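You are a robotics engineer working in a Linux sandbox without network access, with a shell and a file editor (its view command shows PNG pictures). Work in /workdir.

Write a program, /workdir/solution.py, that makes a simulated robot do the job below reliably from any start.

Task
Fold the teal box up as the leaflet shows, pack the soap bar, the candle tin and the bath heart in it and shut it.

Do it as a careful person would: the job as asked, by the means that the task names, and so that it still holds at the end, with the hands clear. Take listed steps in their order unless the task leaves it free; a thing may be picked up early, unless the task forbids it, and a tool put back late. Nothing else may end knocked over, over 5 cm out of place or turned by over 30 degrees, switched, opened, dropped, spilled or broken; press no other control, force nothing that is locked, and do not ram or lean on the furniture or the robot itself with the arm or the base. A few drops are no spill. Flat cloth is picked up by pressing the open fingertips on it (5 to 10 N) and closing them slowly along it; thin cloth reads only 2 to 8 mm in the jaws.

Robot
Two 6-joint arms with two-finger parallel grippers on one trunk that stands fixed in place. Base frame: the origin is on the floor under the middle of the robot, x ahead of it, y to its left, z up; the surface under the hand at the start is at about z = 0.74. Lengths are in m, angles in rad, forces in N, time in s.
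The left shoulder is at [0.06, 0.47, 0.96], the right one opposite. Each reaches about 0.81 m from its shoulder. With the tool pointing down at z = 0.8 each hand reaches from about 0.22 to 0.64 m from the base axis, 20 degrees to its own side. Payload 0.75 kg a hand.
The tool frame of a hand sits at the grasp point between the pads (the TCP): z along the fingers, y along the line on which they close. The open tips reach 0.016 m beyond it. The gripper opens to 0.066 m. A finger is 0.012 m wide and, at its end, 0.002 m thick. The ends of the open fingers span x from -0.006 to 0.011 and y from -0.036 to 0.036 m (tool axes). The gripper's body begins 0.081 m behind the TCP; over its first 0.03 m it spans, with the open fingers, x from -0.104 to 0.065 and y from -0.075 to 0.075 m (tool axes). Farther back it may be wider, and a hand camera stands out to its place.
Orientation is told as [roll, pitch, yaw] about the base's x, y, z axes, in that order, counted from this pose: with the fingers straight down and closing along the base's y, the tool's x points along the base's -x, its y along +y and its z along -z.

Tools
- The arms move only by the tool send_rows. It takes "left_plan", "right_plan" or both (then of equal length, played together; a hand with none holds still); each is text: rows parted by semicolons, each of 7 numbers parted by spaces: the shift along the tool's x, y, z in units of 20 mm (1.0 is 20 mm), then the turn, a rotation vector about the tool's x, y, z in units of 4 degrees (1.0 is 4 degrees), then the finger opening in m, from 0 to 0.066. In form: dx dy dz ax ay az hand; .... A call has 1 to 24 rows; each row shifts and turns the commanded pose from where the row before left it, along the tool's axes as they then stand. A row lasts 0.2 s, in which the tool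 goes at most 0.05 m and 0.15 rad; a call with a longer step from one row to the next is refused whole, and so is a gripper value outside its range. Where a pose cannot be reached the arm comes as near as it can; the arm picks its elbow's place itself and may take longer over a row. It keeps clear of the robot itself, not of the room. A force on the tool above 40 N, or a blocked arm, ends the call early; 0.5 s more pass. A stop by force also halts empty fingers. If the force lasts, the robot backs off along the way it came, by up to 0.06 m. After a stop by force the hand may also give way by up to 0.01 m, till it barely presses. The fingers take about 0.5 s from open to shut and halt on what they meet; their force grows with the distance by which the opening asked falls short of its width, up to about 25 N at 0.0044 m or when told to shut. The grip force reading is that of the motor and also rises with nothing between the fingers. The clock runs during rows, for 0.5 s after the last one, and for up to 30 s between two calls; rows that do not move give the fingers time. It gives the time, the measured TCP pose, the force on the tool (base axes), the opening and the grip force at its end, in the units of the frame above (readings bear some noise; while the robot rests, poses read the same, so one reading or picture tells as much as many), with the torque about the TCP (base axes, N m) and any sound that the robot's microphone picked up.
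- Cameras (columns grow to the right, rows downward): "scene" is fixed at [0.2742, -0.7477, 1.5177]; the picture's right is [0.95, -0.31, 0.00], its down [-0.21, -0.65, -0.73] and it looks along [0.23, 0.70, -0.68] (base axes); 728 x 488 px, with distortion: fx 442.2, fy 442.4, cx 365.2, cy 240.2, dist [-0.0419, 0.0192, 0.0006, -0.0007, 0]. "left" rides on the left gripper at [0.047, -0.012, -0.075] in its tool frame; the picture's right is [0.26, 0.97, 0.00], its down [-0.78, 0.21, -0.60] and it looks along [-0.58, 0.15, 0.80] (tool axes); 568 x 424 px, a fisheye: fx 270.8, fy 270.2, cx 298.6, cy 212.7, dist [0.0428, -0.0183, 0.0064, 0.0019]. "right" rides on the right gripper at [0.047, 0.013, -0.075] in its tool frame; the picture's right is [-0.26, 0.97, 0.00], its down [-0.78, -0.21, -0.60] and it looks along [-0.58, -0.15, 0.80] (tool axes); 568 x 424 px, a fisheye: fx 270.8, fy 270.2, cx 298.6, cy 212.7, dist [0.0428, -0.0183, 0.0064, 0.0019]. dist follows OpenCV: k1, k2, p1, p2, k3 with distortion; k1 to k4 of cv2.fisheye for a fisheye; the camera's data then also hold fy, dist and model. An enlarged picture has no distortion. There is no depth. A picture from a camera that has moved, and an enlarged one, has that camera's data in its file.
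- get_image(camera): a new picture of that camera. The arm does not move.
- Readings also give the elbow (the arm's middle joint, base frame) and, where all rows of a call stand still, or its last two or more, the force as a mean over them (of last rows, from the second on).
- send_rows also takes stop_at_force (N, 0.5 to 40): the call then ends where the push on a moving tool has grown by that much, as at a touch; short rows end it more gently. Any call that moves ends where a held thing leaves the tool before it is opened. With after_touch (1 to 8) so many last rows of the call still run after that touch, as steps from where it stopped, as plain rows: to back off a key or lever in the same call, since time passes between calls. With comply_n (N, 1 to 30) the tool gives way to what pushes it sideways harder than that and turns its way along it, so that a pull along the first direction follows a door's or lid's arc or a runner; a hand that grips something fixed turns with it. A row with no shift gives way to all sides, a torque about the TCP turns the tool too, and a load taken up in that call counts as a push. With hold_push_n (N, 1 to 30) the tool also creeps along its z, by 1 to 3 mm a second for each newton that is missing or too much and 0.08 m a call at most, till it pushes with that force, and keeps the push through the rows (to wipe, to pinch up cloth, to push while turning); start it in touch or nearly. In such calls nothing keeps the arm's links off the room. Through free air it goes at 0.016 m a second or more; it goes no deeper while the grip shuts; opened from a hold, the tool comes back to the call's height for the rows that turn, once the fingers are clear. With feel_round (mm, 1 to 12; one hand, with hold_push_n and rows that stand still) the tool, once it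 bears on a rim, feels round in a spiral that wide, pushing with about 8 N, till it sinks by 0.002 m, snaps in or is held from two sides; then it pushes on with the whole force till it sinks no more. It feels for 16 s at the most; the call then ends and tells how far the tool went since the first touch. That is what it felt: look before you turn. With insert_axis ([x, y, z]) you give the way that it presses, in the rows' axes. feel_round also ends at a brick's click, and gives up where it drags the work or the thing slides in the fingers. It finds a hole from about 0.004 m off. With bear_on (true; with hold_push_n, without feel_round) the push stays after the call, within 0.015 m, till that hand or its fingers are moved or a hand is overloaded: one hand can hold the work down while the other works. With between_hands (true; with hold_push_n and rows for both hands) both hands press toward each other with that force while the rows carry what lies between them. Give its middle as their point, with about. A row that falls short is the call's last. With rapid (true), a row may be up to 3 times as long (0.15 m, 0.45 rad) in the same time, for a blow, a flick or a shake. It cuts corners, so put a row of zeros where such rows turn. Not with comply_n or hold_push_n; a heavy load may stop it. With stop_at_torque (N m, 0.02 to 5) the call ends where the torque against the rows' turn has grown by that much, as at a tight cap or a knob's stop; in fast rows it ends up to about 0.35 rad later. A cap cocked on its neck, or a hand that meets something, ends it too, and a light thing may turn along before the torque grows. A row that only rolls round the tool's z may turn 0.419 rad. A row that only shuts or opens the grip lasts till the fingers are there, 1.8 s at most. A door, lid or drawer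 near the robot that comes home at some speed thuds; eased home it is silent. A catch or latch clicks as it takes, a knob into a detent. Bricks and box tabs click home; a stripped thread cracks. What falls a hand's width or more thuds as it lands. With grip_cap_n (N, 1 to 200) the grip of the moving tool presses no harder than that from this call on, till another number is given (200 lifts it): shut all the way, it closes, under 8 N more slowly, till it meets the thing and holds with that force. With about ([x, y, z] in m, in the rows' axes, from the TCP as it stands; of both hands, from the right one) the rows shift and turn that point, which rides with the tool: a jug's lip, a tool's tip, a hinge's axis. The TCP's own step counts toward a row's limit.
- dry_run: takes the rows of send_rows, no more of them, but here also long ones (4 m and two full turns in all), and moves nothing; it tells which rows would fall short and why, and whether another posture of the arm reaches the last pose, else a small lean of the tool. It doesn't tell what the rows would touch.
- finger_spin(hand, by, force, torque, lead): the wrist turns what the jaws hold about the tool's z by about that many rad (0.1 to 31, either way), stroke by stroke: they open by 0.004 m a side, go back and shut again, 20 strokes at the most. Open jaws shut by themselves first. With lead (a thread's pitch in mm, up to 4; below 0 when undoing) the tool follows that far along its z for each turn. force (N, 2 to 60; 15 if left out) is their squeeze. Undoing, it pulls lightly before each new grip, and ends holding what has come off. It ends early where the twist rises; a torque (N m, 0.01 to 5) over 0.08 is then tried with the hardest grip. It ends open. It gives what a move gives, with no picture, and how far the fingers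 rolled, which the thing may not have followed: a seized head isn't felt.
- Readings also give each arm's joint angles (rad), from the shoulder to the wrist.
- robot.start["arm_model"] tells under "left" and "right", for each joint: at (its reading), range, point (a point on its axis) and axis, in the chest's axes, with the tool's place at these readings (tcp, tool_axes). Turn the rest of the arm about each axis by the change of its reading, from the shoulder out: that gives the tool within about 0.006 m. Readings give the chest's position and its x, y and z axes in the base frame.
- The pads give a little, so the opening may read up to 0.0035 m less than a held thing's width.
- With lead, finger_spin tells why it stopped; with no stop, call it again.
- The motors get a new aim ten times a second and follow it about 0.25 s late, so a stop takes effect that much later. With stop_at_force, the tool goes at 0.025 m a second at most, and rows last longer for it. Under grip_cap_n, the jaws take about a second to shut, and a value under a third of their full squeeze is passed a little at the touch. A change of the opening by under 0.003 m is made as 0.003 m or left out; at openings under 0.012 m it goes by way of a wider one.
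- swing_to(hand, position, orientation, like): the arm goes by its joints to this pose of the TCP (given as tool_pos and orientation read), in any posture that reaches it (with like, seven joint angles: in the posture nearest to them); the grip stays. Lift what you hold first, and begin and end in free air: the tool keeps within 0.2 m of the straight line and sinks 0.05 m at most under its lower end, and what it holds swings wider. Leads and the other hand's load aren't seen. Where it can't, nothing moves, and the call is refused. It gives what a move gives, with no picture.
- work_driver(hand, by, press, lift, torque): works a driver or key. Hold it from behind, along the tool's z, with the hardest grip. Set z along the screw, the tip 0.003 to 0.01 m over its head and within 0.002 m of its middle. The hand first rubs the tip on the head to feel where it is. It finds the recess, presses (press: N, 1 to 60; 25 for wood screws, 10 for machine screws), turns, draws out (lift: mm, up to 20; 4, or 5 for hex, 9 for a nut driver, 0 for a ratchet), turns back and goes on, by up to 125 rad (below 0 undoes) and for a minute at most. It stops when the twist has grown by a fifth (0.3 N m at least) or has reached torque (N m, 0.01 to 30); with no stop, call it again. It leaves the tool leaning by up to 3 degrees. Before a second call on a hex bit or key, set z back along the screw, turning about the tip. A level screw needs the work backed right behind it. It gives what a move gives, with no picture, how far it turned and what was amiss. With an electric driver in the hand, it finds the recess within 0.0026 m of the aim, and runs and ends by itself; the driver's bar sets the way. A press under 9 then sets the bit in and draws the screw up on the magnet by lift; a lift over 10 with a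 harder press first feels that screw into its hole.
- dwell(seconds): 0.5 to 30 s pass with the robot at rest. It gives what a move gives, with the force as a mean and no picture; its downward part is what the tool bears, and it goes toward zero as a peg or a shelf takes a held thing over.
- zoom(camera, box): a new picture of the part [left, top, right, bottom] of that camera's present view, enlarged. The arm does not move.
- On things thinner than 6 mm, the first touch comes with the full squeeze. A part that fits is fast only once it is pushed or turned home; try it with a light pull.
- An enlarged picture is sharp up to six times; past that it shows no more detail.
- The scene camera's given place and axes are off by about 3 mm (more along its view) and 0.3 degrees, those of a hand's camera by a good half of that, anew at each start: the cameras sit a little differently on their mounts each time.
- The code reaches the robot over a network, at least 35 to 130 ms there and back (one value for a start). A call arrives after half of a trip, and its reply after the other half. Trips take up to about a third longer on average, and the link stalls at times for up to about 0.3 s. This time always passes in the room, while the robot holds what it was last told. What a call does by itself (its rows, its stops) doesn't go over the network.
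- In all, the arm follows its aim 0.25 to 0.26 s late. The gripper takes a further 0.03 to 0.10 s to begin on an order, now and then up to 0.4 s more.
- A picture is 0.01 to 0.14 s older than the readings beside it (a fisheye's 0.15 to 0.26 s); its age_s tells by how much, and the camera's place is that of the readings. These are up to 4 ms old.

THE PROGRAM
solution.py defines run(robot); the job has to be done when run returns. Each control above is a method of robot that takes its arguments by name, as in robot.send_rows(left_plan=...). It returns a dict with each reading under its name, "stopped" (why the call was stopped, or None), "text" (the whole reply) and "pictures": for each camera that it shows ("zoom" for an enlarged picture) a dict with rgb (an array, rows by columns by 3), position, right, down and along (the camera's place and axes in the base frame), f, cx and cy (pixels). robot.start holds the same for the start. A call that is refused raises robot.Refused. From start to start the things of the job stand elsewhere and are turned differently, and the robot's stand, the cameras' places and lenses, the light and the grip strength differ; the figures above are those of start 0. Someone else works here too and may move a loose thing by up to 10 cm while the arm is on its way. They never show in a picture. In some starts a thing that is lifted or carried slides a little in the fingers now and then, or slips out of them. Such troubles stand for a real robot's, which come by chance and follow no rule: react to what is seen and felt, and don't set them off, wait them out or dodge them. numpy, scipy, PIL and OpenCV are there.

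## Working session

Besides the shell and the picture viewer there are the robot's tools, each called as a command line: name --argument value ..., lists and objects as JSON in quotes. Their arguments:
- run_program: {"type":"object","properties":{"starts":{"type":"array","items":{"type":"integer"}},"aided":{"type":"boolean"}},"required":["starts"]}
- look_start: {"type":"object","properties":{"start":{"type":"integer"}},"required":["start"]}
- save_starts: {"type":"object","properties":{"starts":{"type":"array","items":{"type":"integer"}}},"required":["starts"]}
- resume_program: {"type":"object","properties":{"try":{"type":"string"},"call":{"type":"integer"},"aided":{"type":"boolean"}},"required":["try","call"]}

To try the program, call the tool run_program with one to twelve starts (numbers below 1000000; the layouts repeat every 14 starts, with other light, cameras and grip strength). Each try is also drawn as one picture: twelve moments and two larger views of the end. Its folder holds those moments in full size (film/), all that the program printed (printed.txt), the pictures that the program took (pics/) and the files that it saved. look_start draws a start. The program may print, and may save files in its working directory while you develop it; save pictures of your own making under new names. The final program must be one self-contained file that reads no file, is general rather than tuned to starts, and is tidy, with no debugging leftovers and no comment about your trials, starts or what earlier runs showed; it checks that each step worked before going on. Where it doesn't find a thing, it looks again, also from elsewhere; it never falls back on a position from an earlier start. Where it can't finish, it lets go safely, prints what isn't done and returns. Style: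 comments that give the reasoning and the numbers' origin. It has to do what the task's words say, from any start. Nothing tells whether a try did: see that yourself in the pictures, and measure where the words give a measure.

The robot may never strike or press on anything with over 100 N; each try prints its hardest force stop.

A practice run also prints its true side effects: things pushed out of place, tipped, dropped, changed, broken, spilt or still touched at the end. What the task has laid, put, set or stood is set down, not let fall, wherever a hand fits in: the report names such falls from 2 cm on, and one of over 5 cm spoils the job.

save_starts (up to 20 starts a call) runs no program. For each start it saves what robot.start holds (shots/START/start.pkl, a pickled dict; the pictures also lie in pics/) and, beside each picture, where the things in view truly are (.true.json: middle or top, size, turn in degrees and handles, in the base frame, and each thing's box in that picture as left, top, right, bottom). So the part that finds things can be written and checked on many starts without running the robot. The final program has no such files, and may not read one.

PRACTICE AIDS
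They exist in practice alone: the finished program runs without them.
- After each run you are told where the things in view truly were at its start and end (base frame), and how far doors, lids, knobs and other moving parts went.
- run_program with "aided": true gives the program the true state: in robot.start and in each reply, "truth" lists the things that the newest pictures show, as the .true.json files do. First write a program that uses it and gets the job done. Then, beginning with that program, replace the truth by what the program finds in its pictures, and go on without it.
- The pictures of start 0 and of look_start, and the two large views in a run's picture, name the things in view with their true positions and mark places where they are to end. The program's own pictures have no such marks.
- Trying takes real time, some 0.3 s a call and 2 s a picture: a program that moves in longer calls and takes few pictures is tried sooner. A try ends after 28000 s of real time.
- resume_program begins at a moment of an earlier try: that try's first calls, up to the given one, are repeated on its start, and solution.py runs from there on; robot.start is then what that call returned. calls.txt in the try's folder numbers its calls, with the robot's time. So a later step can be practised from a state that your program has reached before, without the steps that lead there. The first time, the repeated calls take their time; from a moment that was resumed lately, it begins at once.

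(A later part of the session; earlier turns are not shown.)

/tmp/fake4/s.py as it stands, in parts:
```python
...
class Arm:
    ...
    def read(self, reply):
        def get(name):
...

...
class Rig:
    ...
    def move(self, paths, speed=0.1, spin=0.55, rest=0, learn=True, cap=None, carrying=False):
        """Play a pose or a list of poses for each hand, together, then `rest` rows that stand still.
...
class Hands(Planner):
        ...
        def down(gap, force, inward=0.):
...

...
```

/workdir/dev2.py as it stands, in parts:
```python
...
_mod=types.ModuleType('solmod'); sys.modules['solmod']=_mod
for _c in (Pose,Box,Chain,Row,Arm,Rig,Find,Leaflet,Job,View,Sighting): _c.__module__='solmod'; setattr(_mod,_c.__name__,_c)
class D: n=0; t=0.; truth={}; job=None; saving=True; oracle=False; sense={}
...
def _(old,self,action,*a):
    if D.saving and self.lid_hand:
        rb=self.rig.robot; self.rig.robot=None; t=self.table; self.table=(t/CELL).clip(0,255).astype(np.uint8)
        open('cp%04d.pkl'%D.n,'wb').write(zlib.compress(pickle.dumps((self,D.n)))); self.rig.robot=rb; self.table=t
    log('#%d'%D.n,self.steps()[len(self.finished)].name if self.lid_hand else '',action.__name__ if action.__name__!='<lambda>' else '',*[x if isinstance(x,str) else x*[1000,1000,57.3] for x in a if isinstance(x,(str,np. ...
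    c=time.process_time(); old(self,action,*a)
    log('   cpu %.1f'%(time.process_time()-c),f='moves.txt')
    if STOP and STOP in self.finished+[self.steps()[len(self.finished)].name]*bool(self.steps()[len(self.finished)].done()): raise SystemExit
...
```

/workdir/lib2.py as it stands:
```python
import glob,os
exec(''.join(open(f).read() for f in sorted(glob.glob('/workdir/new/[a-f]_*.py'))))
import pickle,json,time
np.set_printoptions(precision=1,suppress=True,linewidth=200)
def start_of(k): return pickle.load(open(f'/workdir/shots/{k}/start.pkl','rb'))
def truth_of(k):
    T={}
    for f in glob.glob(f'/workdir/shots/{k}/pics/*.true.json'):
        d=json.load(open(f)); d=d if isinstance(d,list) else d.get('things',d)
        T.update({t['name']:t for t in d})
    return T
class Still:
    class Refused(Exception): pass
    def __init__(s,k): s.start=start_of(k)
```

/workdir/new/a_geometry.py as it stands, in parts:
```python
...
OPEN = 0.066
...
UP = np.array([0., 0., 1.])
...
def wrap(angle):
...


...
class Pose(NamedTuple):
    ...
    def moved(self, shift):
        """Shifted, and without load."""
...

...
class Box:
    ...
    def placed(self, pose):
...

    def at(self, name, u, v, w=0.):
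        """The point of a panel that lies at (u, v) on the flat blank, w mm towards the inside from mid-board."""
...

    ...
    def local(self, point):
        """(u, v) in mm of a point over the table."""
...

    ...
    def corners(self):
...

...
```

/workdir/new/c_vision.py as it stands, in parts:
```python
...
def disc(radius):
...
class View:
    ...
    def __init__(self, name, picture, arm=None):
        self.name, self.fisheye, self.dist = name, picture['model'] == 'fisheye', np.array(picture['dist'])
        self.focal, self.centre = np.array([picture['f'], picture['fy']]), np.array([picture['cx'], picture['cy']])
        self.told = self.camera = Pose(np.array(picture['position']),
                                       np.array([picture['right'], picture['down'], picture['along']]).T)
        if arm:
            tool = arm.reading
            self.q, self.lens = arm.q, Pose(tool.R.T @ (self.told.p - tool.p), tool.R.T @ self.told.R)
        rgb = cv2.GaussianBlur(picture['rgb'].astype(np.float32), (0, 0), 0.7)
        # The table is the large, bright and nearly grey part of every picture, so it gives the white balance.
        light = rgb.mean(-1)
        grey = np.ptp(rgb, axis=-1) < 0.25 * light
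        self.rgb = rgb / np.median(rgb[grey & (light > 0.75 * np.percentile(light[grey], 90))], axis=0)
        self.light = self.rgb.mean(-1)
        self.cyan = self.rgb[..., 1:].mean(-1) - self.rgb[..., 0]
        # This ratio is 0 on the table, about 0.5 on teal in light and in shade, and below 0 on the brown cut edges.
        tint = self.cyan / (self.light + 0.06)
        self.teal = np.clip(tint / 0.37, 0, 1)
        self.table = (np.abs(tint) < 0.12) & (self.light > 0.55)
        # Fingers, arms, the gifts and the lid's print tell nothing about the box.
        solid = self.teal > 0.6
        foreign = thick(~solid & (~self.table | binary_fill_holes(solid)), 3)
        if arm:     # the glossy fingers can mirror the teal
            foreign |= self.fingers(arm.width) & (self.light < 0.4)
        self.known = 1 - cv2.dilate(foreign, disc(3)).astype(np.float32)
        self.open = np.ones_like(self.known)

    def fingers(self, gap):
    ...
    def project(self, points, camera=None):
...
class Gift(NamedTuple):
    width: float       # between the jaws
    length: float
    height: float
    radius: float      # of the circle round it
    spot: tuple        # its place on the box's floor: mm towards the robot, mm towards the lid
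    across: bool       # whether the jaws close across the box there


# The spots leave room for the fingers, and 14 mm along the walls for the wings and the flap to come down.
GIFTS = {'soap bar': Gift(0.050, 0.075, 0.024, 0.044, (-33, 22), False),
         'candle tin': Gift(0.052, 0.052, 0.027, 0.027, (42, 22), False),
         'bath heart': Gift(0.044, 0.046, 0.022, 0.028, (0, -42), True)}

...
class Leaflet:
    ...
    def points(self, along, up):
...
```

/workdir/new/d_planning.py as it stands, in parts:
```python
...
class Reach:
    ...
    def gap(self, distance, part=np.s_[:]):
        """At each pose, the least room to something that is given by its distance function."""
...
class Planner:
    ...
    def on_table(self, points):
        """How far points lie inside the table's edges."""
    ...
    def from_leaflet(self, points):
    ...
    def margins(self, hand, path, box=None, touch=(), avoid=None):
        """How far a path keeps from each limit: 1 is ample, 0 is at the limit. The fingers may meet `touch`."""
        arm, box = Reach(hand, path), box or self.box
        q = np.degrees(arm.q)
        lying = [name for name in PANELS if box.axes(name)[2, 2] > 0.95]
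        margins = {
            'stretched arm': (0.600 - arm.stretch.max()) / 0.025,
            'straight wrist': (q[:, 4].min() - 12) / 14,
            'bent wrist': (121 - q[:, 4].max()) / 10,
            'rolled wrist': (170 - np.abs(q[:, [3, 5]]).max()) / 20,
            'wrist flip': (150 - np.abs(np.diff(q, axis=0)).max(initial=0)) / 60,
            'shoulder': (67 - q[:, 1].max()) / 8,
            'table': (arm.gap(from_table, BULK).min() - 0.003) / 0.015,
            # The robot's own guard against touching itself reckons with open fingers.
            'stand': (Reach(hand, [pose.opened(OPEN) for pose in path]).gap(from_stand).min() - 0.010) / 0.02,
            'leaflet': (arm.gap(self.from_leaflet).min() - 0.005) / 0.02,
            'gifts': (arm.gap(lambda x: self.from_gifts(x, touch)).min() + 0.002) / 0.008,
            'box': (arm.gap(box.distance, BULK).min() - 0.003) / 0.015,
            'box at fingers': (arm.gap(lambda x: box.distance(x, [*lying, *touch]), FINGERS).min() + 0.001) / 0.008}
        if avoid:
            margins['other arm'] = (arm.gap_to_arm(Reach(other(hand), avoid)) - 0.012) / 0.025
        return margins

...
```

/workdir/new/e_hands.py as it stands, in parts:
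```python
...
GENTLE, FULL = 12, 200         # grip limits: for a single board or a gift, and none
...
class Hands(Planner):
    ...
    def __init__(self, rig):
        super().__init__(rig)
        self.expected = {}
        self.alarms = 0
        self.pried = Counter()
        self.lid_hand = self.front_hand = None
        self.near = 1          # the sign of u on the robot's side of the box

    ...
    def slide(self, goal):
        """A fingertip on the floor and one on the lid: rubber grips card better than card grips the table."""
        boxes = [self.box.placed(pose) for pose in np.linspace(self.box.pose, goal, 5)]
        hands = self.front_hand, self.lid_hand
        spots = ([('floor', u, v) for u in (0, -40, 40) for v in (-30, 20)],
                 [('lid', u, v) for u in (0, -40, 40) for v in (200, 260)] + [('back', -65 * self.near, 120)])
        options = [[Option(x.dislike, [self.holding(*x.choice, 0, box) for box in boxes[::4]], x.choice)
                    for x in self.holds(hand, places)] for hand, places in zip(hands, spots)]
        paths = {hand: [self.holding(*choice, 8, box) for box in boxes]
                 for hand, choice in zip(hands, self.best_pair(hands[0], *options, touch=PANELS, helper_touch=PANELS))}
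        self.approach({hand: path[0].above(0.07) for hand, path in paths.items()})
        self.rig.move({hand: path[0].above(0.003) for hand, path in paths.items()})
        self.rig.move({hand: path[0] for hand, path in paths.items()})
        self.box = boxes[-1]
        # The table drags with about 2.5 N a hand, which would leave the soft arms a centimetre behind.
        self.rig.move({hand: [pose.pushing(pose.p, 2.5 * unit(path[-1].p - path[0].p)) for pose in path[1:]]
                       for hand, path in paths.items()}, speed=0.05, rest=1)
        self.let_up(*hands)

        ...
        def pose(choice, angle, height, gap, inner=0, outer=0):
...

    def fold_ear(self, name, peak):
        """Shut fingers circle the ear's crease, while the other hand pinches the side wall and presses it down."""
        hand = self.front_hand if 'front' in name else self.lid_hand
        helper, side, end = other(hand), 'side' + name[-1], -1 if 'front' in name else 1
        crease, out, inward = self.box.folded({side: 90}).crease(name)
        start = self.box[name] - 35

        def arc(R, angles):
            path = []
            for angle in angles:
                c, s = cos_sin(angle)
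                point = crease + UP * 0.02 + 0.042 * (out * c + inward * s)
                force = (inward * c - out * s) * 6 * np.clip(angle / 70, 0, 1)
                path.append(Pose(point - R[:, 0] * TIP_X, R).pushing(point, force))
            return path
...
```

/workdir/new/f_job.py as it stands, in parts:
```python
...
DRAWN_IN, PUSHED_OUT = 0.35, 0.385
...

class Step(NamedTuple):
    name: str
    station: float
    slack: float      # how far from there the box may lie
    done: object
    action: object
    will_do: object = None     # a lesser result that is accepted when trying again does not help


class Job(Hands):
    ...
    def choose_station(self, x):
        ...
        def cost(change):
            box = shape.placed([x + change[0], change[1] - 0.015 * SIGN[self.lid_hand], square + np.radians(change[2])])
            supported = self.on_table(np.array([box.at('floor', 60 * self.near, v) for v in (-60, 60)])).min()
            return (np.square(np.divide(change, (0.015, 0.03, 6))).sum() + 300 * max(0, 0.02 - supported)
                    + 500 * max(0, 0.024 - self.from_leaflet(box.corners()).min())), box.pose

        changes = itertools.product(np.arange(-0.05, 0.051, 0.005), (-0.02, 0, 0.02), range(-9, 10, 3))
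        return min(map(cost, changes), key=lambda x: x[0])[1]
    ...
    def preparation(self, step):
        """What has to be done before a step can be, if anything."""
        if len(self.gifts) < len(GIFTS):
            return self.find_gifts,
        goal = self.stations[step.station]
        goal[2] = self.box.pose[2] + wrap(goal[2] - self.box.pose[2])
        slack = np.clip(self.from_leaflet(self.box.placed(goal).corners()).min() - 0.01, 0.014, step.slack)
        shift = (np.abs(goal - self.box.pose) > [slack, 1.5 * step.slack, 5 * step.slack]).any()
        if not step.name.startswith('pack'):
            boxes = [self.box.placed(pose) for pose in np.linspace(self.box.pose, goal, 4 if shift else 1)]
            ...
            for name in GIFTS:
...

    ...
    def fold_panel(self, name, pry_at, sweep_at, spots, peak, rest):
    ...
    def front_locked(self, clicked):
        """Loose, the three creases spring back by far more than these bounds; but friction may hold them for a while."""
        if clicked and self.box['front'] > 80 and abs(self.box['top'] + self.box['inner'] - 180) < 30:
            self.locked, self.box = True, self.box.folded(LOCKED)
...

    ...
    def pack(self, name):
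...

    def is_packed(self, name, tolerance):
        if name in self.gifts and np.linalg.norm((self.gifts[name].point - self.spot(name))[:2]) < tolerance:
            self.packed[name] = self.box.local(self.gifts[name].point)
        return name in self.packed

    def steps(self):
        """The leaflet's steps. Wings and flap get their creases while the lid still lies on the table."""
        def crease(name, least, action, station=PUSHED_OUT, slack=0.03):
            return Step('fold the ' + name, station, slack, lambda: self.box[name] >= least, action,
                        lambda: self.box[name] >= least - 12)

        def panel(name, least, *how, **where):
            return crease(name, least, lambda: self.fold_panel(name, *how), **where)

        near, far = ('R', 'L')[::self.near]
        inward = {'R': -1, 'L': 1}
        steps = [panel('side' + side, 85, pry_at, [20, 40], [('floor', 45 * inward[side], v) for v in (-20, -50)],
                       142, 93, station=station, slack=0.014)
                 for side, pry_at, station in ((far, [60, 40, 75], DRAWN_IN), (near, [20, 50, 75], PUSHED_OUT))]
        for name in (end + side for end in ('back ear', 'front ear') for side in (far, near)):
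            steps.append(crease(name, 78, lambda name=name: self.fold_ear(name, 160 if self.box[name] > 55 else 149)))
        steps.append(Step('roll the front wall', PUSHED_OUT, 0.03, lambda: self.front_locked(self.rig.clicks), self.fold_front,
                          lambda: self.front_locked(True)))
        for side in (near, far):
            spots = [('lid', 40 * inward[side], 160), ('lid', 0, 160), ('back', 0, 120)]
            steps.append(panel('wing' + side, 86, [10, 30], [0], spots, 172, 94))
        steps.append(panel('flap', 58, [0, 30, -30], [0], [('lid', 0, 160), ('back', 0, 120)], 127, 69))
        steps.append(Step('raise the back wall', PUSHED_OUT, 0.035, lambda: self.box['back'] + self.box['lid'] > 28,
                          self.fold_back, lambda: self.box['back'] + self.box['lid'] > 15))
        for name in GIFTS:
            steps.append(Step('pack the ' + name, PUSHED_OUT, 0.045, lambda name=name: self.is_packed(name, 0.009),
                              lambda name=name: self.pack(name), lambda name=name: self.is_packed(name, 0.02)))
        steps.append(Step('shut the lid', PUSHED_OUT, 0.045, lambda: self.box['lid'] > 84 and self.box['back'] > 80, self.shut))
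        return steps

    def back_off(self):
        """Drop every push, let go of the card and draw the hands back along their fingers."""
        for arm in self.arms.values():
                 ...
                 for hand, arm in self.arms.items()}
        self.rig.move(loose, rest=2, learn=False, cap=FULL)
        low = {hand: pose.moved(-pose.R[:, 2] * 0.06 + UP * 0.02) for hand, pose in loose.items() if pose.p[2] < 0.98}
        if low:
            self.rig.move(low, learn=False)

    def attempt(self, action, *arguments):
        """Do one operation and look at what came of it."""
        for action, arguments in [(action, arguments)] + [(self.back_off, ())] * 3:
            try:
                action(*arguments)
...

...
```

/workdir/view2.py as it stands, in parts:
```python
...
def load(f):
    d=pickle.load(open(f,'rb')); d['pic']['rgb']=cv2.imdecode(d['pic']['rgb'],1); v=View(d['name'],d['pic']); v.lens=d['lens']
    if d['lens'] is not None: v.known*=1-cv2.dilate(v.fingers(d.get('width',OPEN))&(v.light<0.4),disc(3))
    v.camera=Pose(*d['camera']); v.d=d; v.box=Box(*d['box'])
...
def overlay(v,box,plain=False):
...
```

```bash
cd /workdir && ./S 060_start0 && ./S 060_start9 && ./S 060_start11 && ./S 060_start12
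```

```text
--- 060_start0
#0 ¦ leaflet 670,71,8 ¦ (489,47,160.4) e(5,2,0.3) candle(577,-453)e9 bath(496,312)e4 soap(575,467)e6
#26 sideL  bath heart ¦ (488,47,160.7) e(4,2,0.6) candle(577,-453)e9 soap(575,467)e6 bath(515,341)e3
#43 sideL slide [350.  15. 180.] ¦ (397,23,169.0) e(5,2,0.6)
#53 sideL slide [350.  15. 180.] ¦ (376,17,172.5) e(7,2,0.3)
#63 sideL slide [350.  15. 180.] ¦ (368,16,174.2) e(6,2,0.3)
#73 sideL slide [350.  15. 180.] ¦ (365,16,175.1) e(6,2,0.5)
#83 sideL slide [350.  15. 180.] ¦ (364,16,175.3) e(7,3,0.4)
#93 sideL slide [350.  15. 180.] ¦ (362,16,175.8) e(6,2,0.4)
#103 sideL slide [350.  15. 180.] ¦ (362,15,176.2) e(7,2,0.2)
#113 sideL ¦ (361,15,175.7) e(7,2,0.1) sL 6
#125 sideL slide [350.  15. 180.] ¦ (359,15,176.9) e(6,2,0.4)
#135 sideL ¦ (358,14,176.1) e(7,2,0.1) sL 19
#147 sideL ¦ (354,15,175.2) e(7,2,0.3) sL 93 feL -40/-39 beL -39/-39
#164 sideR slide [385.  15. 180.] ¦ (384,18,178.2) e(6,2,0.3)
#174 sideR ¦ (387,19,178.1) e(7,2,0.3) sR 14
#186 sideR ¦ (385,21,179.2) e(6,2,0.3) sR 92/92 feR -36/-37 beR -40/-37
#202 back earL ¦ (377,22,180.6) e(6,2,0.2) beL 90
#217 back earR ¦ (384,19,179.5) e(8,1,0.0) beR 89
#232 front earL ¦ (374,15,179.9) e(6,2,0.1) feL 90/90
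#247 front earR ¦ (381,17,179.7) e(7,2,0.1) feR 92/92
#262 roll front wall front ¦ (385,5,180.6) e(5,0,0.4) top 9/0 inner 6/16
#275 roll front wall front ¦ plan roll_front:1441 l other_arm=0.04 ¦ (386,3,180.1) e(6,-0,0.3) front 90/90 top 76/81 inner 95/98
#301 wingR ¦ (388,5,180.2) e(7,-0,0.3) wR 11/19
#315 wingR ¦ (382,14,180.5) e(6,1,0.4) wR 92/90
#328 wingL ¦ (381,14,179.7) e(6,1,0.1) wL 6/4
#340 wingL ¦ (381,15,178.7) e(6,1,0.2) wL 21/21
#352 wingL ¦ (382,21,176.4) e(6,1,0.3) wL 90/90
#365 flap ¦ (385,23,176.9) e(6,0,0.2) flap 20/19
#377 flap ¦ (382,33,176.8) e(6,4,0.4) flap 63/66
#388 raise back wall back ¦ (379,31,177.0) e(5,1,0.3) back 15/12 lid 2/5
#402 raise back wall back ¦ (381,36,177.2) e(9,2,0.1) back 37 lid 8/6
#414 pack soap bar ¦ (378,35,177.9) e(6,2,0.8) candle(577,-453)e9 bath(515,344)e2 soap(417,6)e8
#434 pack candle tin ¦ (378,33,177.3) e(6,-0,0.2) bath(519,341)e3 soap(417,4)e9 candle(336,11)e6
#456 pack bath heart ¦ (376,35,177.8) e(5,2,0.7) soap(416,7)e7 candle(334,12)e4 bath(385,69)e6
#474 pack bath heart ¦ (376,35,177.9) e(5,2,0.8)
#492 shut lid shut ¦ (377,43,178.5) e(7,1,0.6) back 88/88 lid 93/92 flap 89/88 soap(417,14)e10 candle(336,19)e8 bath(381,82) ¦ #519 The box is folded, packed and shut. ¦ end #519 980 s {('fold the sideL', 'preparing'): 9, 'fold the sideL': 3, 'fold the wingL': 3} ¦ 
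--- 060_start9
#0 ¦ leaflet 672,20,4 ¦ (428,-30,168.4) e(-3,-1,0.4) candle(647,-355)e4 bath(279,165)e9 soap(352,313)e3
#26 sideL  bath heart ¦ (428,-35,168.3) e(-3,-5,0.3) candle(647,-355)e4 soap(352,313)e3 bath(473,306)e10
#43 sideL slide [350.  15. 180.] ¦ (382,6,173.7) e(-1,-2,-0.4)
#53 sideL slide [350.  15. 180.] ¦ (364,13,176.2) e(-1,-2,-0.4)
#63 sideL ¦ (360,12,175.1) e(-0,-2,-0.5) sL 18
#75 sideL slide [350.  15. 180.] ¦ (356,17,178.1) e(-0,-1,-0.3)
#85 sideL ¦ (349,16,176.3) e(-2,-1,0.1) sL 93 feL -40/-38 beL -39/-38
#102 sideR slide [385.  15. 180.] ¦ (385,17,178.5) e(-0,-1,-0.3)
#112 sideR ¦ (388,19,178.5) e(0,-3,-0.1) sR 9
#124 sideR ¦ (385,23,178.9) e(-0,-2,-0.2) sR 94/93 feR -40/-40 beR -40/-40
#141 back earL ¦ (376,24,180.6) e(-0,-4,-0.3) beL 90
#156 back earR ¦ (380,25,180.1) e(-1,-2,-0.2) beR 93
#171 front earL ¦ (369,20,180.6) e(0,-2,-0.3) feL 89/90
#186 front earR ¦ (376,21,180.3) e(1,-2,-0.4) feR 92/93
#201 roll front wall front ¦ (384,12,183.1) e(-1,-3,-0.1) top 18/0 inner -10/12
#214 roll front wall front ¦ plan roll_front:1441 l other_arm=0.04 ¦ (385,11,182.5) e(0,-5,-0.3) front 93/90 top 75/81 inner 95/98 sR 93
#240 wingR ¦ (388,15,182.3) e(1,-4,-0.4) wR 11/19
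#254 wingR ¦ (383,22,182.9) e(0,-2,-0.1) wR 92/90
#267 wingL ¦ (381,22,181.3) e(-0,-3,-0.5) wL 17/17
#279 wingL ¦ (383,27,179.1) e(-2,-3,0.0) wL 88/89
#292 flap  soap bar ¦ (383,25,179.1) e(-1,-5,-0.0) candle(647,-355)e4 bath(474,308)e8 soap(356,345)e3
#310 flap ¦ (386,28,179.1) e(-0,-4,-0.3) flap 16/17
#322 flap ¦ (382,40,179.1) e(0,1,-0.0) flap 60/64
#333 raise back wall back ¦ (380,40,179.2) e(-1,-1,0.0) back 13 lid 3/7
#347 raise back wall back ¦ (382,46,179.1) e(4,-0,-0.6) back 35 lid 11/8
#359 pack soap bar ¦ (378,44,179.9) e(1,-2,0.2) wR 98/90 candle(647,-355)e4 bath(467,317)e7 soap(419,20)e6
#377 pack candle tin ¦ (378,41,179.1) e(-0,-4,-0.5) wR 98/90 bath(471,312)e5 soap(418,16)e9 candle(336,17)e4
#398 pack bath heart ¦ (378,43,179.6) e(-0,-2,-0.1) wR 98/90 soap(418,18)e7 candle(336,18)e3 bath(383,80)e5
#416 shut lid shut ¦ (376,44,180.4) e(0,-4,0.1) back 90 lid 93/93 flap 89/87 wR 98/90 ¦ #443 The box is folded, packed and shut. ¦ end #443 842 s {('fold the sideL', 'preparing'): 4} ¦ 
--- 060_start11
#0 ¦ leaflet 630,85,7 ¦ (432,-53,-6.8) e(-8,4,0.4) soap(321,366)e7 bath(470,385)e12 candle(582,-304)e7
#26 sideR  soap bar ¦ (432,-56,-6.9) e(-8,-0,0.3) bath(472,375)e12 candle(583,-304)e7 soap(326,571)e8
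#45 sideR  bath heart ¦ (433,-54,-6.6) e(-7,2,0.7) candle(583,-304)e7 soap(326,571)e8 bath(542,370)e16
#63 sideR slide [350. -15.  -0.] ¦ (365,-21,-2.4) e(-6,1,0.3)
#73 sideR slide [350. -15.  -0.] ¦ (351,-15,-0.8) e(-8,2,0.4) candle(581,-304)e7 soap(326,571)e8 bath(544,370)e14
#83 sideR ¦ (346,-15,1.5) e(-9,2,1.2) sR 24 candle(583,-304)e7 soap(326,571)e8 bath(538,370)e20
#95 sideR ¦ (344,-14,1.8) e(-7,3,0.3) sR 94/93 feR -41/-40 beR -38/-40
#112 sideL slide [385. -15.   0.] ¦ (382,-14,0.3) e(-7,2,0.3)
#122 sideL ¦ (385,-12,-0.4) e(-5,6,-0.4) sL 9 candle(583,-304)e7 soap(326,571)e8 bath(553,380)e10
#134 sideL ¦ (381,-22,-0.5) e(-7,3,0.1) sL 92/92 feL -36/-37 beL -33/-37
#151 back earR ¦ (372,-22,-1.8) e(-7,4,0.2) beR 89
#166 back earL ¦ (374,-21,-1.8) e(-6,3,0.0) beL 91/93
#181 front earR ¦ (359,-18,-1.9) e(-7,3,0.5) feR 91/90
#196 front earL ¦ (364,-19,-2.3) e(-6,3,0.1) feL 95/92
#211 roll front wall front ¦ (368,-10,-1.7) e(-7,1,0.3) top 4/-0 inner 13/16
#224 roll front wall front ¦ plan roll_front:1441 r other_arm=0.04 ¦ (367,-8,-0.3) e(-7,4,0.0) front 91/90 top 72/80 inner 97/99
#250 wingL ¦ (368,-10,-0.7) e(-7,3,-0.2) wL 13/18
#264 wingL ¦ (364,-19,-2.2) e(-7,1,-0.0) wL 89/90 candle(582,-305)e6 soap(326,571)e8 bath(549,367)e10
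#277 wingR ¦ (362,-18,-0.5) e(-7,1,0.8) wR 12/11 candle(582,-304)e7 soap(326,571)e8 bath(542,369)e16
#289 wingR ¦ (368,-20,2.9) e(-7,2,0.2) wR 91/90
#302 flap ¦ (371,-23,2.4) e(-6,3,0.1) flap 23/18
#314 flap ¦ (368,-32,3.0) e(-5,3,0.2) flap 69/65 candle(582,-304)e7 soap(326,571)e8 bath(546,373)e12
#325 raise back wall back ¦ (364,-35,2.4) e(-7,2,0.1) back 15 lid -5/-1
#339 raise back wall back ¦ (363,-38,2.2) e(-5,3,0.0) back 38 lid 6/6 flap 72/65
#351 pack soap bar ¦ (362,-37,2.7) e(-5,4,0.5) flap 74/65 candle(583,-304)e6 bath(538,378)e21 soap(396,-8)e9
#371 pack candle tin ¦ (359,-39,2.1) e(-8,2,-0.1) bath(547,369)e11 soap(394,-10)e10 candle(318,-17)e9
#390 pack bath heart ¦ (362,-37,2.5) e(-6,3,0.3) soap(396,-8)e10 candle(320,-16)e8 bath(363,-73)e11
#412 shut lid shut ¦ (360,-41,1.7) e(-6,8,-0.0) back 92/88 lid 87/92 flap 66/87 soap(394,-12)e13 candle(318,-19)e10 bath(361,-76)e13 ¦ #439 The box is folded, packed and shut. ¦ end #439 834 s {('fold the sideR', 'preparing'): 4} ¦ 
--- 060_start12
#0 ¦ leaflet 622,-216,11 ¦ (413,-75,167.7) e(2,3,-0.1) candle(511,-483)e2 soap(595,302)e5 bath(247,161)e2
#26 sideL  candle tin ¦ (414,-76,167.4) e(3,1,-0.5) soap(597,299)e8 bath(252,158)e8 candle(529,-503)e2
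#46 sideL  bath heart ¦ (414,-78,167.2) e(3,-1,-0.7) soap(603,294)e15 candle(529,-503)e2 bath(295,314)e10
#63 sideL slide [350.  15. 180.] ¦ (363,9,177.3) e(4,4,-0.7)
#73 sideL ¦ (359,5,176.2) e(3,2,-0.9) sL 18
#85 sideL ¦ (358,4,174.8) e(5,2,-0.6) sL 90 feL -36/-36 beL -36/-36
#101 sideR slide [385.  15. 180.] ¦ (382,15,178.5) e(2,2,-0.4)
#111 sideR ¦ (387,16,178.2) e(4,1,-0.6) sR 8
#123 sideR ¦ (388,18,178.0) e(3,0,-0.7) sR 15
#135 sideR ¦ (388,21,179.6) e(3,2,-0.6) sR 89/88 feR -21/-21 beR -40/-21
#151 back earL ¦ (376,24,181.5) e(3,2,-0.5) beR -40/-21 beL 89
#166 back earR ¦ (381,22,180.6) e(4,1,-0.5) beR 1/92
#181 back earR ¦ (387,24,179.3) e(4,1,-0.6) beR 101
#196 front earL ¦ (378,19,179.4) e(4,1,-0.7) feL 87/87
#211 front earR ¦ (385,19,179.0) e(5,2,-0.9) feR 94/93
#226 roll front wall front ¦ (390,13,181.1) e(4,0,-0.5) top 11/0 inner 3/15
#239 roll front wall front ¦ plan roll_front:1441 l other_arm=0.04 ¦ (385,10,178.0) e(3,-0,-0.4) front 92/90 top 65/81 inner 90/98
#272 wingR ¦ (388,12,177.9) e(5,0,-0.6) wR 13/18
#284 wingR ¦ (381,22,179.8) e(3,1,-0.4) wR 89/89
#296 wingL ¦ (380,23,178.8) e(4,1,-0.8) wL 13/9
#308 wingL ¦ (384,24,175.4) e(3,1,-0.4) wL 90/90
#321 flap ¦ (388,28,175.3) e(4,0,-0.6) flap 18/18
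#333 flap ¦ (386,38,175.2) e(5,3,-0.5) flap 66/67 soap(595,306)e7 candle(529,-503)e2 bath(295,310)e12
#344 raise back wall back ¦ (383,39,175.5) e(5,3,-0.6) back 15 lid 0/7
#357 raise back wall  bath heart ¦ (382,35,175.4) e(4,-1,-0.6) soap(601,292)e14 candle(529,-503)e2 bath(296,346)e11
#375 raise back wall back ¦ (384,46,175.7) e(8,5,-0.5) back 38 lid 5/8 flap 73/66 soap(602,305)e13 candle(530,-503)e2 bath(296,346)e11
#387 pack soap bar ¦ (381,43,176.2) e(5,4,-0.0) candle(529,-501)e3 bath(296,346)e11 soap(409,18)e6
#407 pack candle tin ¦ #409 wrongness 0.008 carry:1692 ¦ (381,40,175.6) e(5,0,-0.7) bath(296,346)e11 soap(409,15)e8 candle(337,21)e4
#427 pack bath heart ¦ #429 wrongness 0.013 carry:1692 ¦ #429 the box is not where it was. ¦ (380,36,175.5) e(4,-5,-0.8)
#434 pack bath heart ¦ (380,42,176.0) e(4,1,-0.3) soap(408,17)e6 candle(336,23)e3 bath(385,70)e7
#452 pack bath heart ¦ plan carry:1684 l gifts=-0.64 ¦ #454 wrongness 0.019 carry:1692 ¦ #454 the box is not where it was. ¦ (379,43,175.9) e(3,2,-0.4)
#459 pack bath heart ¦ plan carry:1684 l gifts=-0.95 ¦ #461 wrongness 0.014 carry:1692 ¦ #461 the box is not where it was. ¦ (380,42,175.7) e(3,1,-0.6)
#466 shut lid shut ¦ (378,44,176.2) e(2,1,-0.5) back 88 lid 90/91 flap 89/88 ¦ #493 The box is folded, packed and shut. ¦ end #493 900 s {('fold the sideL', 'preparing'): 3, 'fold the sideR': 3, 'pack the bath heart': 4} ¦ 
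```

```bash
cd /workdir && grep -n "click\|look #\|stop:" runs/060_start10/moves.txt | sed -n '/#292/,/#391/p' | cut -c1-160; for k in 0 9 11 12; do echo $k; grep "click" runs/060_start$k/moves.txt | cut -c1-120; done; python3 view2.py 3 568 run=060_start12 429 454 461
```

```text
284:==   look #292 553s (377,18,178.5) w0.000 e(-3,-1,-0.2) top 10/0 inner 7/18
306:   #313 heard: click, click
312:==   look #319 614s (374,16,178.2) w0.000 e(-5,-3,-0.1) front 91/90 top 55/80 inner 95/99
344:==   look #351 677s (371,11,176.6) w0.000 e(-4,-4,-0.3) front 90/90 top 55/84 inner 95/96
376:==   look #383 740s (365,6,175.5) w0.000 e(-6,-3,-0.0) front 90/90 top 65/85 inner 90/94
387:==   look #391 750s (367,7,175.1) w0.001 e(-3,-2,-0.5) wR 11/0
0
   #295 heard: click, click
9
   #234 heard: click, click
11
   #244 heard: click, click
12
   #265 heard: click, click
```

View /workdir/pics/s.png

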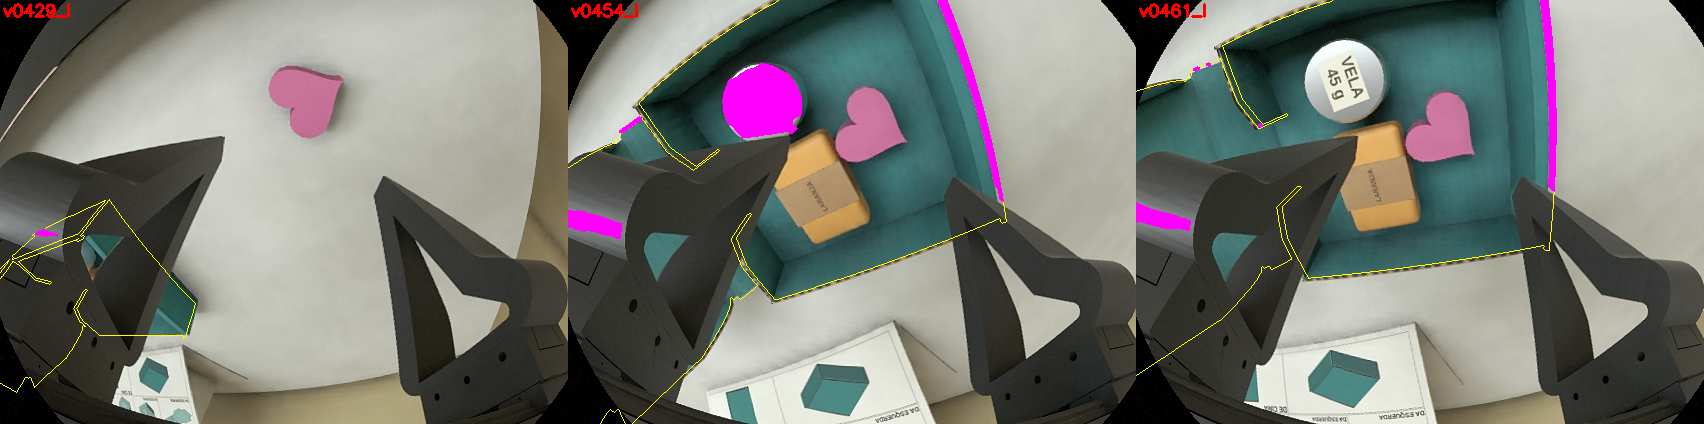

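```bash
cd /workdir && cat > t10.py <<'E'
from view2 import *
ims=[]
for f in ['runs/060_start12/v0454_l.pkl','runs/060_start5/v0156_l.pkl','runs/060_start5/v0157_r.pkl']:
    v=load(f); im=overlay(v,v.box,True)
    m=v.fingers(v.d['width']); im[m!=cv2.erode(m,disc(1))]=(0,0,255)
    if v.d['leaflet']:
        L=v.d['leaflet']; P=v.project(L.points(np.linspace(-.21,.21,30),np.zeros(30)))
        for p in P: cv2.circle(im,tuple(int(x) for x in p),2,(0,255,0),-1)
    ims.append(im)
cv2.imwrite('pics/s.png',np.hstack(ims))
E
python3 t10.py
```

```text
(no output)
```

View /workdir/pics/s.png

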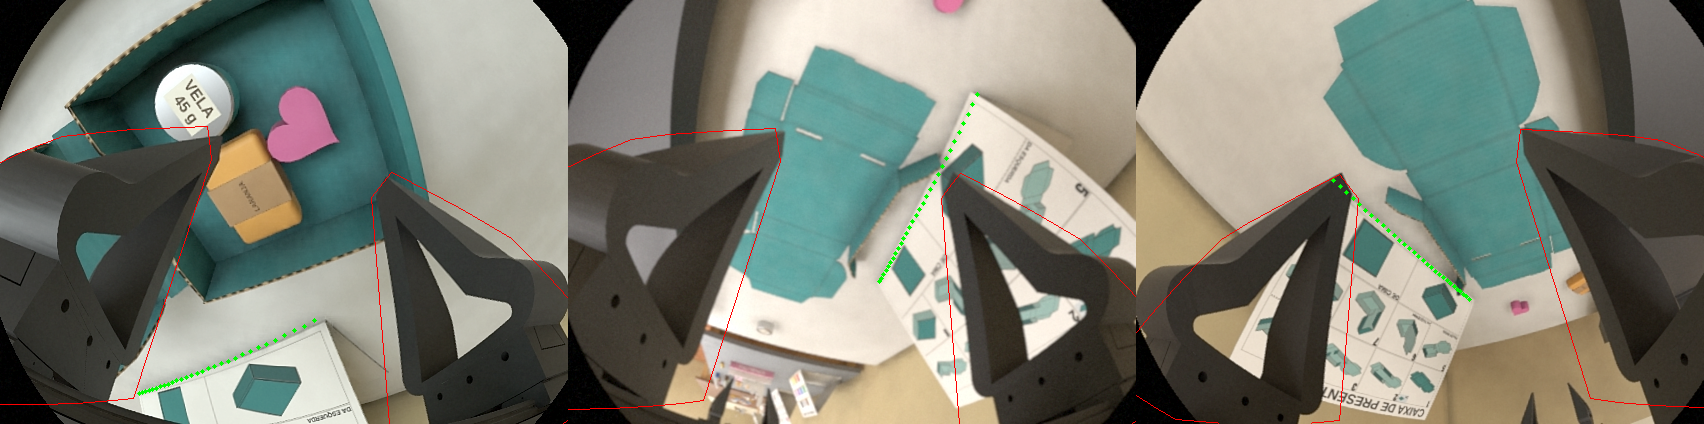

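```bash
cd /workdir && python3 - <<'E'
def sub(p,a,b):
    s=open(p).read(); assert s.count(a)==1,(p,a,s.count(a)); open(p,'w').write(s.replace(a,b))
c,d,e,f=['new/'+x for x in ('c_vision.py','d_planning.py','e_hands.py','f_job.py')]
sub(c,'''        if arm:     # the glossy fingers can mirror the teal
            foreign |= self.fingers(arm.width) & (self.light < 0.4)
''','''        if arm:     # the glossy fingers can mirror the teal and the table
            foreign |= self.fingers(arm.width)
''')
sub('view2.py',"cv2.dilate(v.fingers(d.get('width',OPEN))&(v.light<0.4),disc(3))","cv2.dilate(v.fingers(d.get('width',OPEN)),disc(3))")
sub(d,".gap(from_stand).min() - 0.010) / 0.02",".gap(from_stand).min() - 0.015) / 0.016")
sub(e,'''        boxes = [self.box.placed(pose) for pose in np.linspace(self.box.pose, goal, 5)]
        hands = self.front_hand, self.lid_hand
''','''        start, weights = self.box.pose, np.square([1, 1, 0.12])     # the fingertips are 0.12 m from their middle
        aim = goal
        if self.slid and np.allclose(self.slid[0], goal):
            # The fingertips slip a little. Aim beyond the goal as much as the last slide fell short, within bounds.
            done, tried = start - self.slid[1], self.slid[2] - self.slid[1]
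            share = np.clip(done * weights @ tried / (tried * weights @ tried + 1e-9), 0.4, 1)
            aim = goal + np.clip((goal - start) * (1 / share - 1), [-0.025, -0.025, -0.15], [0.012, 0.025, 0.15])
        boxes = [self.box.placed(pose) for pose in np.linspace(start, aim, 5)]
        hands = self.front_hand, self.lid_hand
''')
sub(e,'''        self.box = boxes[-1]
        # The table drags''','''        self.box, self.slid = self.box.placed(goal), (goal.copy(), start, aim)
        # The table drags''')
sub(e,'''        self.pried = Counter()
''','''        self.pried = Counter()
        self.slid = None       # goal, start and aim of the last slide
''')
sub(f,'''class Step(NamedTuple):
    name: str
    station: float
    slack: float      # how far from there the box may lie
    done: object
    action: object
    will_do: object = None     # a lesser result that is accepted when trying again does not help
''','''class Place(NamedTuple):
    """Where the box has to lie for a step."""
    station: float = PUSHED_OUT
    v: float = 0               # the part of it that counts
    inward: float = 0.03       # how much nearer to the robot that may be than at the station
    slack: float = 0.03        # and how far off otherwise


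class Step(NamedTuple):
    name: str
    place: Place
    done: object
    action: object
    will_do: object = None     # a lesser result that is accepted when trying again does not help
''')
sub(f,'''            supported = self.on_table(np.array([box.at('floor', 60 * self.near, v) for v in (-60, 60)])).min()
            return (np.square(np.divide(change, (0.015, 0.03, 6))).sum() + 300 * max(0, 0.02 - supported)
                    + 500 * max(0, 0.024 - self.from_leaflet(box.corners()).min())), box.pose
''','''            supported = self.on_table(np.array([box.at('floor', 60 * self.near, v) for v in (-60, 60)])).min()
            cramped = PUSHED_OUT - box.at('floor', 0, 60)[0] if x > DRAWN_IN else 0
            return (np.square(np.divide(change, (0.015, 0.03, 6))).sum() + 300 * max(0, 0.02 - supported, cramped)
                    + 500 * max(0, 0.02 - self.from_leaflet(box.corners()).min())), box.pose
''')
sub(f,'''        goal = self.stations[step.station]
        goal[2] = self.box.pose[2] + wrap(goal[2] - self.box.pose[2])
        slack = np.clip(self.from_leaflet(self.box.placed(goal).corners()).min() - 0.01, 0.014, step.slack)
        shift = (np.abs(goal - self.box.pose) > [slack, 1.5 * step.slack, 5 * step.slack]).any()
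''','''        station, v, inward, slack = step.place
        goal = self.stations[station]
        goal[2] = self.box.pose[2] + wrap(goal[2] - self.box.pose[2])
        outward = np.clip(self.from_leaflet(self.box.placed(goal).corners()).min() - 0.01, 0.01, slack)
        x, y, _ = self.box.at('floor', 0, v) - self.box.placed(goal).at('floor', 0, v)
        shift = not (-inward < x < outward and abs(y) < 1.5 * slack and abs(goal[2] - self.box.pose[2]) < 6 * slack)
''')
sub(f,'''        if clicked and self.box['front'] > 80 and abs(self.box['top'] + self.box['inner'] - 180) < 30:''',
'''        if clicked and self.box['front'] > 80 and self.box['top'] + self.box['inner'] > 125:''')
sub(f,'''    def is_packed(self, name, tolerance):
        if name in self.gifts and np.linalg.norm((self.gifts[name].point - self.spot(name))[:2]) < tolerance:
            self.packed[name] = self.box.local(self.gifts[name].point)
        return name in self.packed
''','''    def is_packed(self, name, lenience=1):
        if name in self.gifts:
            spot = self.box.local(self.gifts[name].point)
            if (np.abs(spot - self.box.local(self.spot(name))) < np.multiply(GIFTS[name].play, lenience)).all():
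                self.packed[name] = spot
        return name in self.packed
''')
sub(f,'''        def crease(name, least, action, station=PUSHED_OUT, slack=0.03):
            return Step('fold the ' + name, station, slack, lambda: self.box[name] >= least, action,
                        lambda: self.box[name] >= least - 12)

        def panel(name, least, *how, **where):
            return crease(name, least, lambda: self.fold_panel(name, *how), **where)

        near, far = ('R', 'L')[::self.near]
        inward = {'R': -1, 'L': 1}
        steps = [panel('side' + side, 85, pry_at, [20, 40], [('floor', 45 * inward[side], v) for v in (-20, -50)],
                       142, 93, station=station, slack=0.014)
                 for side, pry_at, station in ((far, [60, 40, 75], DRAWN_IN), (near, [20, 50, 75], PUSHED_OUT))]
        for name in (end + side for end in ('back ear', 'front ear') for side in (far, near)):
            steps.append(crease(name, 78, lambda name=name: self.fold_ear(name, 160 if self.box[name] > 55 else 149)))
        steps.append(Step('roll the front wall', PUSHED_OUT, 0.03, lambda: self.front_locked(self.rig.clicks), self.fold_front,
                          lambda: self.front_locked(True)))
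        for side in (near, far):
            spots = [('lid', 40 * inward[side], 160), ('lid', 0, 160), ('back', 0, 120)]
            steps.append(panel('wing' + side, 86, [10, 30], [0], spots, 172, 94))
        steps.append(panel('flap', 58, [0, 30, -30], [0], [('lid', 0, 160), ('back', 0, 120)], 127, 69))
        steps.append(Step('raise the back wall', PUSHED_OUT, 0.035, lambda: self.box['back'] + self.box['lid'] > 28,
                          self.fold_back, lambda: self.box['back'] + self.box['lid'] > 15))
        for name in GIFTS:
            steps.append(Step('pack the ' + name, PUSHED_OUT, 0.045, lambda name=name: self.is_packed(name, 0.009),
                              lambda name=name: self.pack(name), lambda name=name: self.is_packed(name, 0.02)))
        steps.append(Step('shut the lid', PUSHED_OUT, 0.045, lambda: self.box['lid'] > 84 and self.box['back'] > 80, self.shut))
        return steps

    def back_off(self):
''','''        def crease(name, place, least, action):
            return Step('fold the ' + name, place, lambda: self.box[name] >= least, action,
                        lambda: self.box[name] >= least - 12)

        def panel(name, place, least, *how):
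            return crease(name, place, least, partial(self.fold_panel, name, *how))

        near, far = ('R', 'L')[::self.near]
        inward, roomy = {'R': -1, 'L': 1}, Place(inward=0.045, slack=0.045)
        # Prying a panel on the robot's side takes the gripper's body to within 2 cm of the base plate.
        sides = (far, Place(DRAWN_IN, 60, slack=0.014), [60, 40, 75]), (near, Place(v=60, inward=0.006), [20, 50, 75])
        steps = [panel('side' + side, place, 85, pry_at, [20, 40], [('floor', 45 * inward[side], v) for v in (-20, -50)],
                       142, 93) for side, place, pry_at in sides]
        for name in (end + side for end in ('back ear', 'front ear') for side in (far, near)):
            steps.append(crease(name, Place(), 78, partial(self.fold_ear, name)))
        steps.append(Step('roll the front wall', Place(), lambda: self.front_locked(self.rig.clicks), self.fold_front,
                          partial(self.front_locked, True)))
        for side, place in ((near, Place(v=240, inward=0.02, slack=0.035)), (far, Place(slack=0.035))):
            spots = [('lid', 40 * inward[side], 160), ('lid', 0, 160), ('back', 0, 120)]
            steps.append(panel('wing' + side, place, 86, [10, 30], [0], spots, 172, 94))
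        steps.append(panel('flap', roomy, 58, [0, 30, -30], [0], [('lid', 0, 160), ('back', 0, 120)], 127, 69))
        steps.append(Step('raise the back wall', Place(slack=0.035), lambda: self.box['back'] + self.box['lid'] > 28,
                          self.fold_back, lambda: self.box['back'] + self.box['lid'] > 15))
        steps += [Step('pack the ' + name, roomy, partial(self.is_packed, name), partial(self.pack, name),
                       partial(self.is_packed, name, 1.7)) for name in GIFTS]
        steps.append(Step('shut the lid', roomy, lambda: self.box['lid'] > 84 and self.box['back'] > 80, self.shut))
        return steps

    def back_off(self, ahead=0.):
''')
sub(f,'''        self.rig.move(loose, rest=2, learn=False, cap=FULL)
        low = {hand: pose.moved(-pose.R[:, 2] * 0.06 + UP * 0.02) for hand, pose in loose.items() if pose.p[2] < 0.98}
''','''        self.rig.move(loose, rest=2, learn=False, cap=FULL)
        low = {hand: pose.moved(-pose.R[:, 2] * 0.06 + [ahead, 0, 0.02]) for hand, pose in loose.items()
               if pose.p[2] < 0.98}
''')
sub(f,'''        for action, arguments in [(action, arguments)] + [(self.back_off, ())] * 3:
''','''        # A hand that the robot's guard holds at the base plate gets clear only by going ahead.
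        for action, arguments in [(action, arguments)] + [(self.back_off, [x]) for x in (0, 0.04, -0.03, 0.08)]:
''')
sub(e,'''    def fold_ear(self, name, peak):
        """Shut fingers circle the ear's crease, while the other hand pinches the side wall and presses it down."""
''','''    def fold_ear(self, name):
        """Shut fingers circle the ear's crease, while the other hand pinches the side wall and presses it down."""
''')
sub(e,'''        start = self.box[name] - 35
''','''        start, peak = self.box[name] - 35, 160 if self.box[name] > 55 else 149
''')
sub(c,'''    across: bool       # whether the jaws close across the box there
''','''    play: tuple        # how far from there it may come to lie
    across: bool       # whether the jaws close across the box there
''')
sub(c,"(-33, 22), False)","(-33, 22), (10, 14), False)")
sub(c,"(42, 22), False)","(42, 22), (11, 14), False)")
sub(c,"(0, -42), True)","(0, -42), (25, 12), True)")
s=open('dev2.py').read()
s=s.replace("action.__name__ if action.__name__!='<lambda>' else ''","getattr(action,'__name__','').replace('<lambda>','')").replace("Job,View,Sighting)","Job,View,Sighting,Place)")
open('dev2.py','w').write(s)
E
sed -n 1,40p new/a_geometry.py; grep -n "def local" -A6 new/a_geometry.py; cat fake2.py
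```

```text
"""Fold the teal mailer box, pack the soap bar, the candle tin and the bath heart in it, and shut it.

The flat blank first serves as a target to calibrate the arms and the cameras. From then on a loop looks at the box,
fits a model of its hinged panels to the pictures and does the first step that is still missing, so that every step is
checked, and done again if it did not take. Card springs back, so each crease is folded well past its final angle
while the other hand holds the box.

Lengths are in m and forces in N, but places on the blank are in mm; angles of creases and leans are in degrees.
"""
import itertools
import re
from collections import Counter
from typing import NamedTuple

import cv2
import numpy as np
from scipy.ndimage import binary_fill_holes
from scipy.optimize import least_squares
from scipy.spatial.distance import cdist
from scipy.spatial.transform import Rotation

HANDS = ('left', 'right')
SIGN = {'left': 1, 'right': -1}      # the side of y on which each arm stands
TABLE = 0.74
OPEN = 0.066
TIP = 0.016                          # the finger ends lie this far beyond the TCP ...
TIP_X = 0.0035                       # ... and their middle this far along the tool's x
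UP = np.array([0., 0., 1.])
HANGING = np.diag([-1., 1., -1.])    # the tool's axes at orientation (0, 0, 0)


class Trouble(Exception):
    """A step went wrong; the hands back off and the box is looked at again."""


class Stuck(Exception):
    """The job cannot go on."""


# ---------------------------------------------------------------- poses
209:    def local(self, point):
210-        """(u, v) in mm of a point over the table."""
211-        return ((np.r_[point[:2], 0] - self.frames['floor'][0]) @ self.axes('floor'))[:2] * 1000
212-
213-    def crease(self, name, along=0.):
214-        """A point `along` mm on a panel's crease, and there the parent's outward direction and inner normal."""
215-        panel = PANELS[name]
"""Kinematic stand-in with oracle perception: catches planning errors before a real run."""
import sys,os,pickle,tempfile,json,glob,subprocess
k=int(sys.argv[1]); d='/tmp/fake%d'%k; subprocess.run(f'rm -rf {d}; mkdir {d}; python3 /workdir/build2.py out={d}/s.py',shell=True); os.chdir(d)
exec(compile(open('s.py').read(),'s.py','exec'))
start=pickle.load(open(f'/workdir/shots/{k}/start.pkl','rb')); T={}
for f in glob.glob(f'/workdir/shots/{k}/pics/*.true.json'):
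    x=json.load(open(f)); x=x if isinstance(x,list) else x.get('things',x); T.update({t['name']:t for t in x})
class Fake:
    class Refused(Exception): pass
    def __init__(s):
        s.start=start; s.t=0; s.arm={h:Arm(start,h) for h in HANDS}; s.cmd={h:a.reading.opened(OPEN) for h,a in s.arm.items()}; s.q={h:a.q for h,a in s.arm.items()}
    def reply(s):
        r=dict(time=s.t,text='heard a click',stopped=None)
        for h,a in s.arm.items():
            P=a.chain.pose(s.q[h]); w=s.cmd[h].gap
            r.update({h+'_tool_pos':P.p,h+'_orientation':Rotation.from_matrix(P.R@HANGING).as_euler('xyz'),h+'_joint angles':np.insert(s.q[h],2,0),h+'_gripper_width':w,h+'_contact_force':np.zeros(3),h+'_gripper_force':5.})
        return r
    def send_rows(s,**k):
        for h,a in s.arm.items():
            if h+'_plan' not in k: continue
            rows=np.array([[float(x) for x in r.split()] for r in k[h+'_plan'].split(';')]); assert len(rows)<=24
            for r in rows:
                P=s.cmd[h]; s.cmd[h]=Pose(P.p+P.R@r[:3]*0.02,P.R@turn(np.radians(r[3:6]*4)),r[6])
                assert np.linalg.norm(r[:3])*.02<=.05 and np.radians(np.linalg.norm(r[3:6])*4)<=.15
                q,e=a.chain.inverse(s.cmd[h],s.q[h])
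                if e>0.002: log('SHORT',h,s.cmd[h].p*1000,e)
                if np.abs(q-s.q[h]).max()>0.5: log('FAST',h,s.cmd[h].p*1000,np.degrees(q-s.q[h]))
                s.q[h]=q
        s.t+=0.2*len(rows)+0.5; return s.reply()
    def dwell(s,seconds): s.t+=seconds; return s.reply()
D.oracle=True; D.saving=False
Rig.picture=lambda self,name: None
Hands.picture=lambda self,name: None
Hands.grips=lambda *a: True
Job.track=lambda self,views,before:(self.box,0)
Job.note_gifts=lambda self,views: False
def find_gift(view,name,e=None): return D.gifts.get(name) if 'sight' in who() else None
_sd=Hands.set_down
def sd(self,*a): _sd(self,*a); D.put=True
Hands.set_down=sd
_ca=Hands.carry
def ca(self,name,*a): D.put=False; D.gifts=dict(self.gifts); _ca(self,name,*a); self.gifts[name]=self.gifts[name]._replace(lines=self.gifts[name].lines if 'tin' not in name else D.gifts[name].lines)
Hands.carry=ca
def calibrate(self,views):
    b=T['teal box']; self.box=Box([*b['centre'][:2],np.radians(b['yaw'])]); self.leaflet=find_leaflet(views,self.box); self.table=table_map(views)
    self.table=np.maximum(self.table,np.minimum(GRID[...,0]-0.27,0.1)*(np.abs(GRID[...,1])<0.5)).astype(np.float32)
    self.park()
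    for n in GIFTS:
        t=T.get(n) or dict(centre=[0.45,-0.4 if 'tin' in n else 0.4 if 'soap' in n else 0.3],yaw=0)
        self.gifts[n]=Find(np.r_[t['centre'][:2],TABLE],[np.r_[cos_sin(a),0] for a in (range(0,180,30) if 'tin' in n else [t['yaw']+90])],0.2)
    self.assign_hands(); 
Job.calibrate=calibrate
run(Fake())
```

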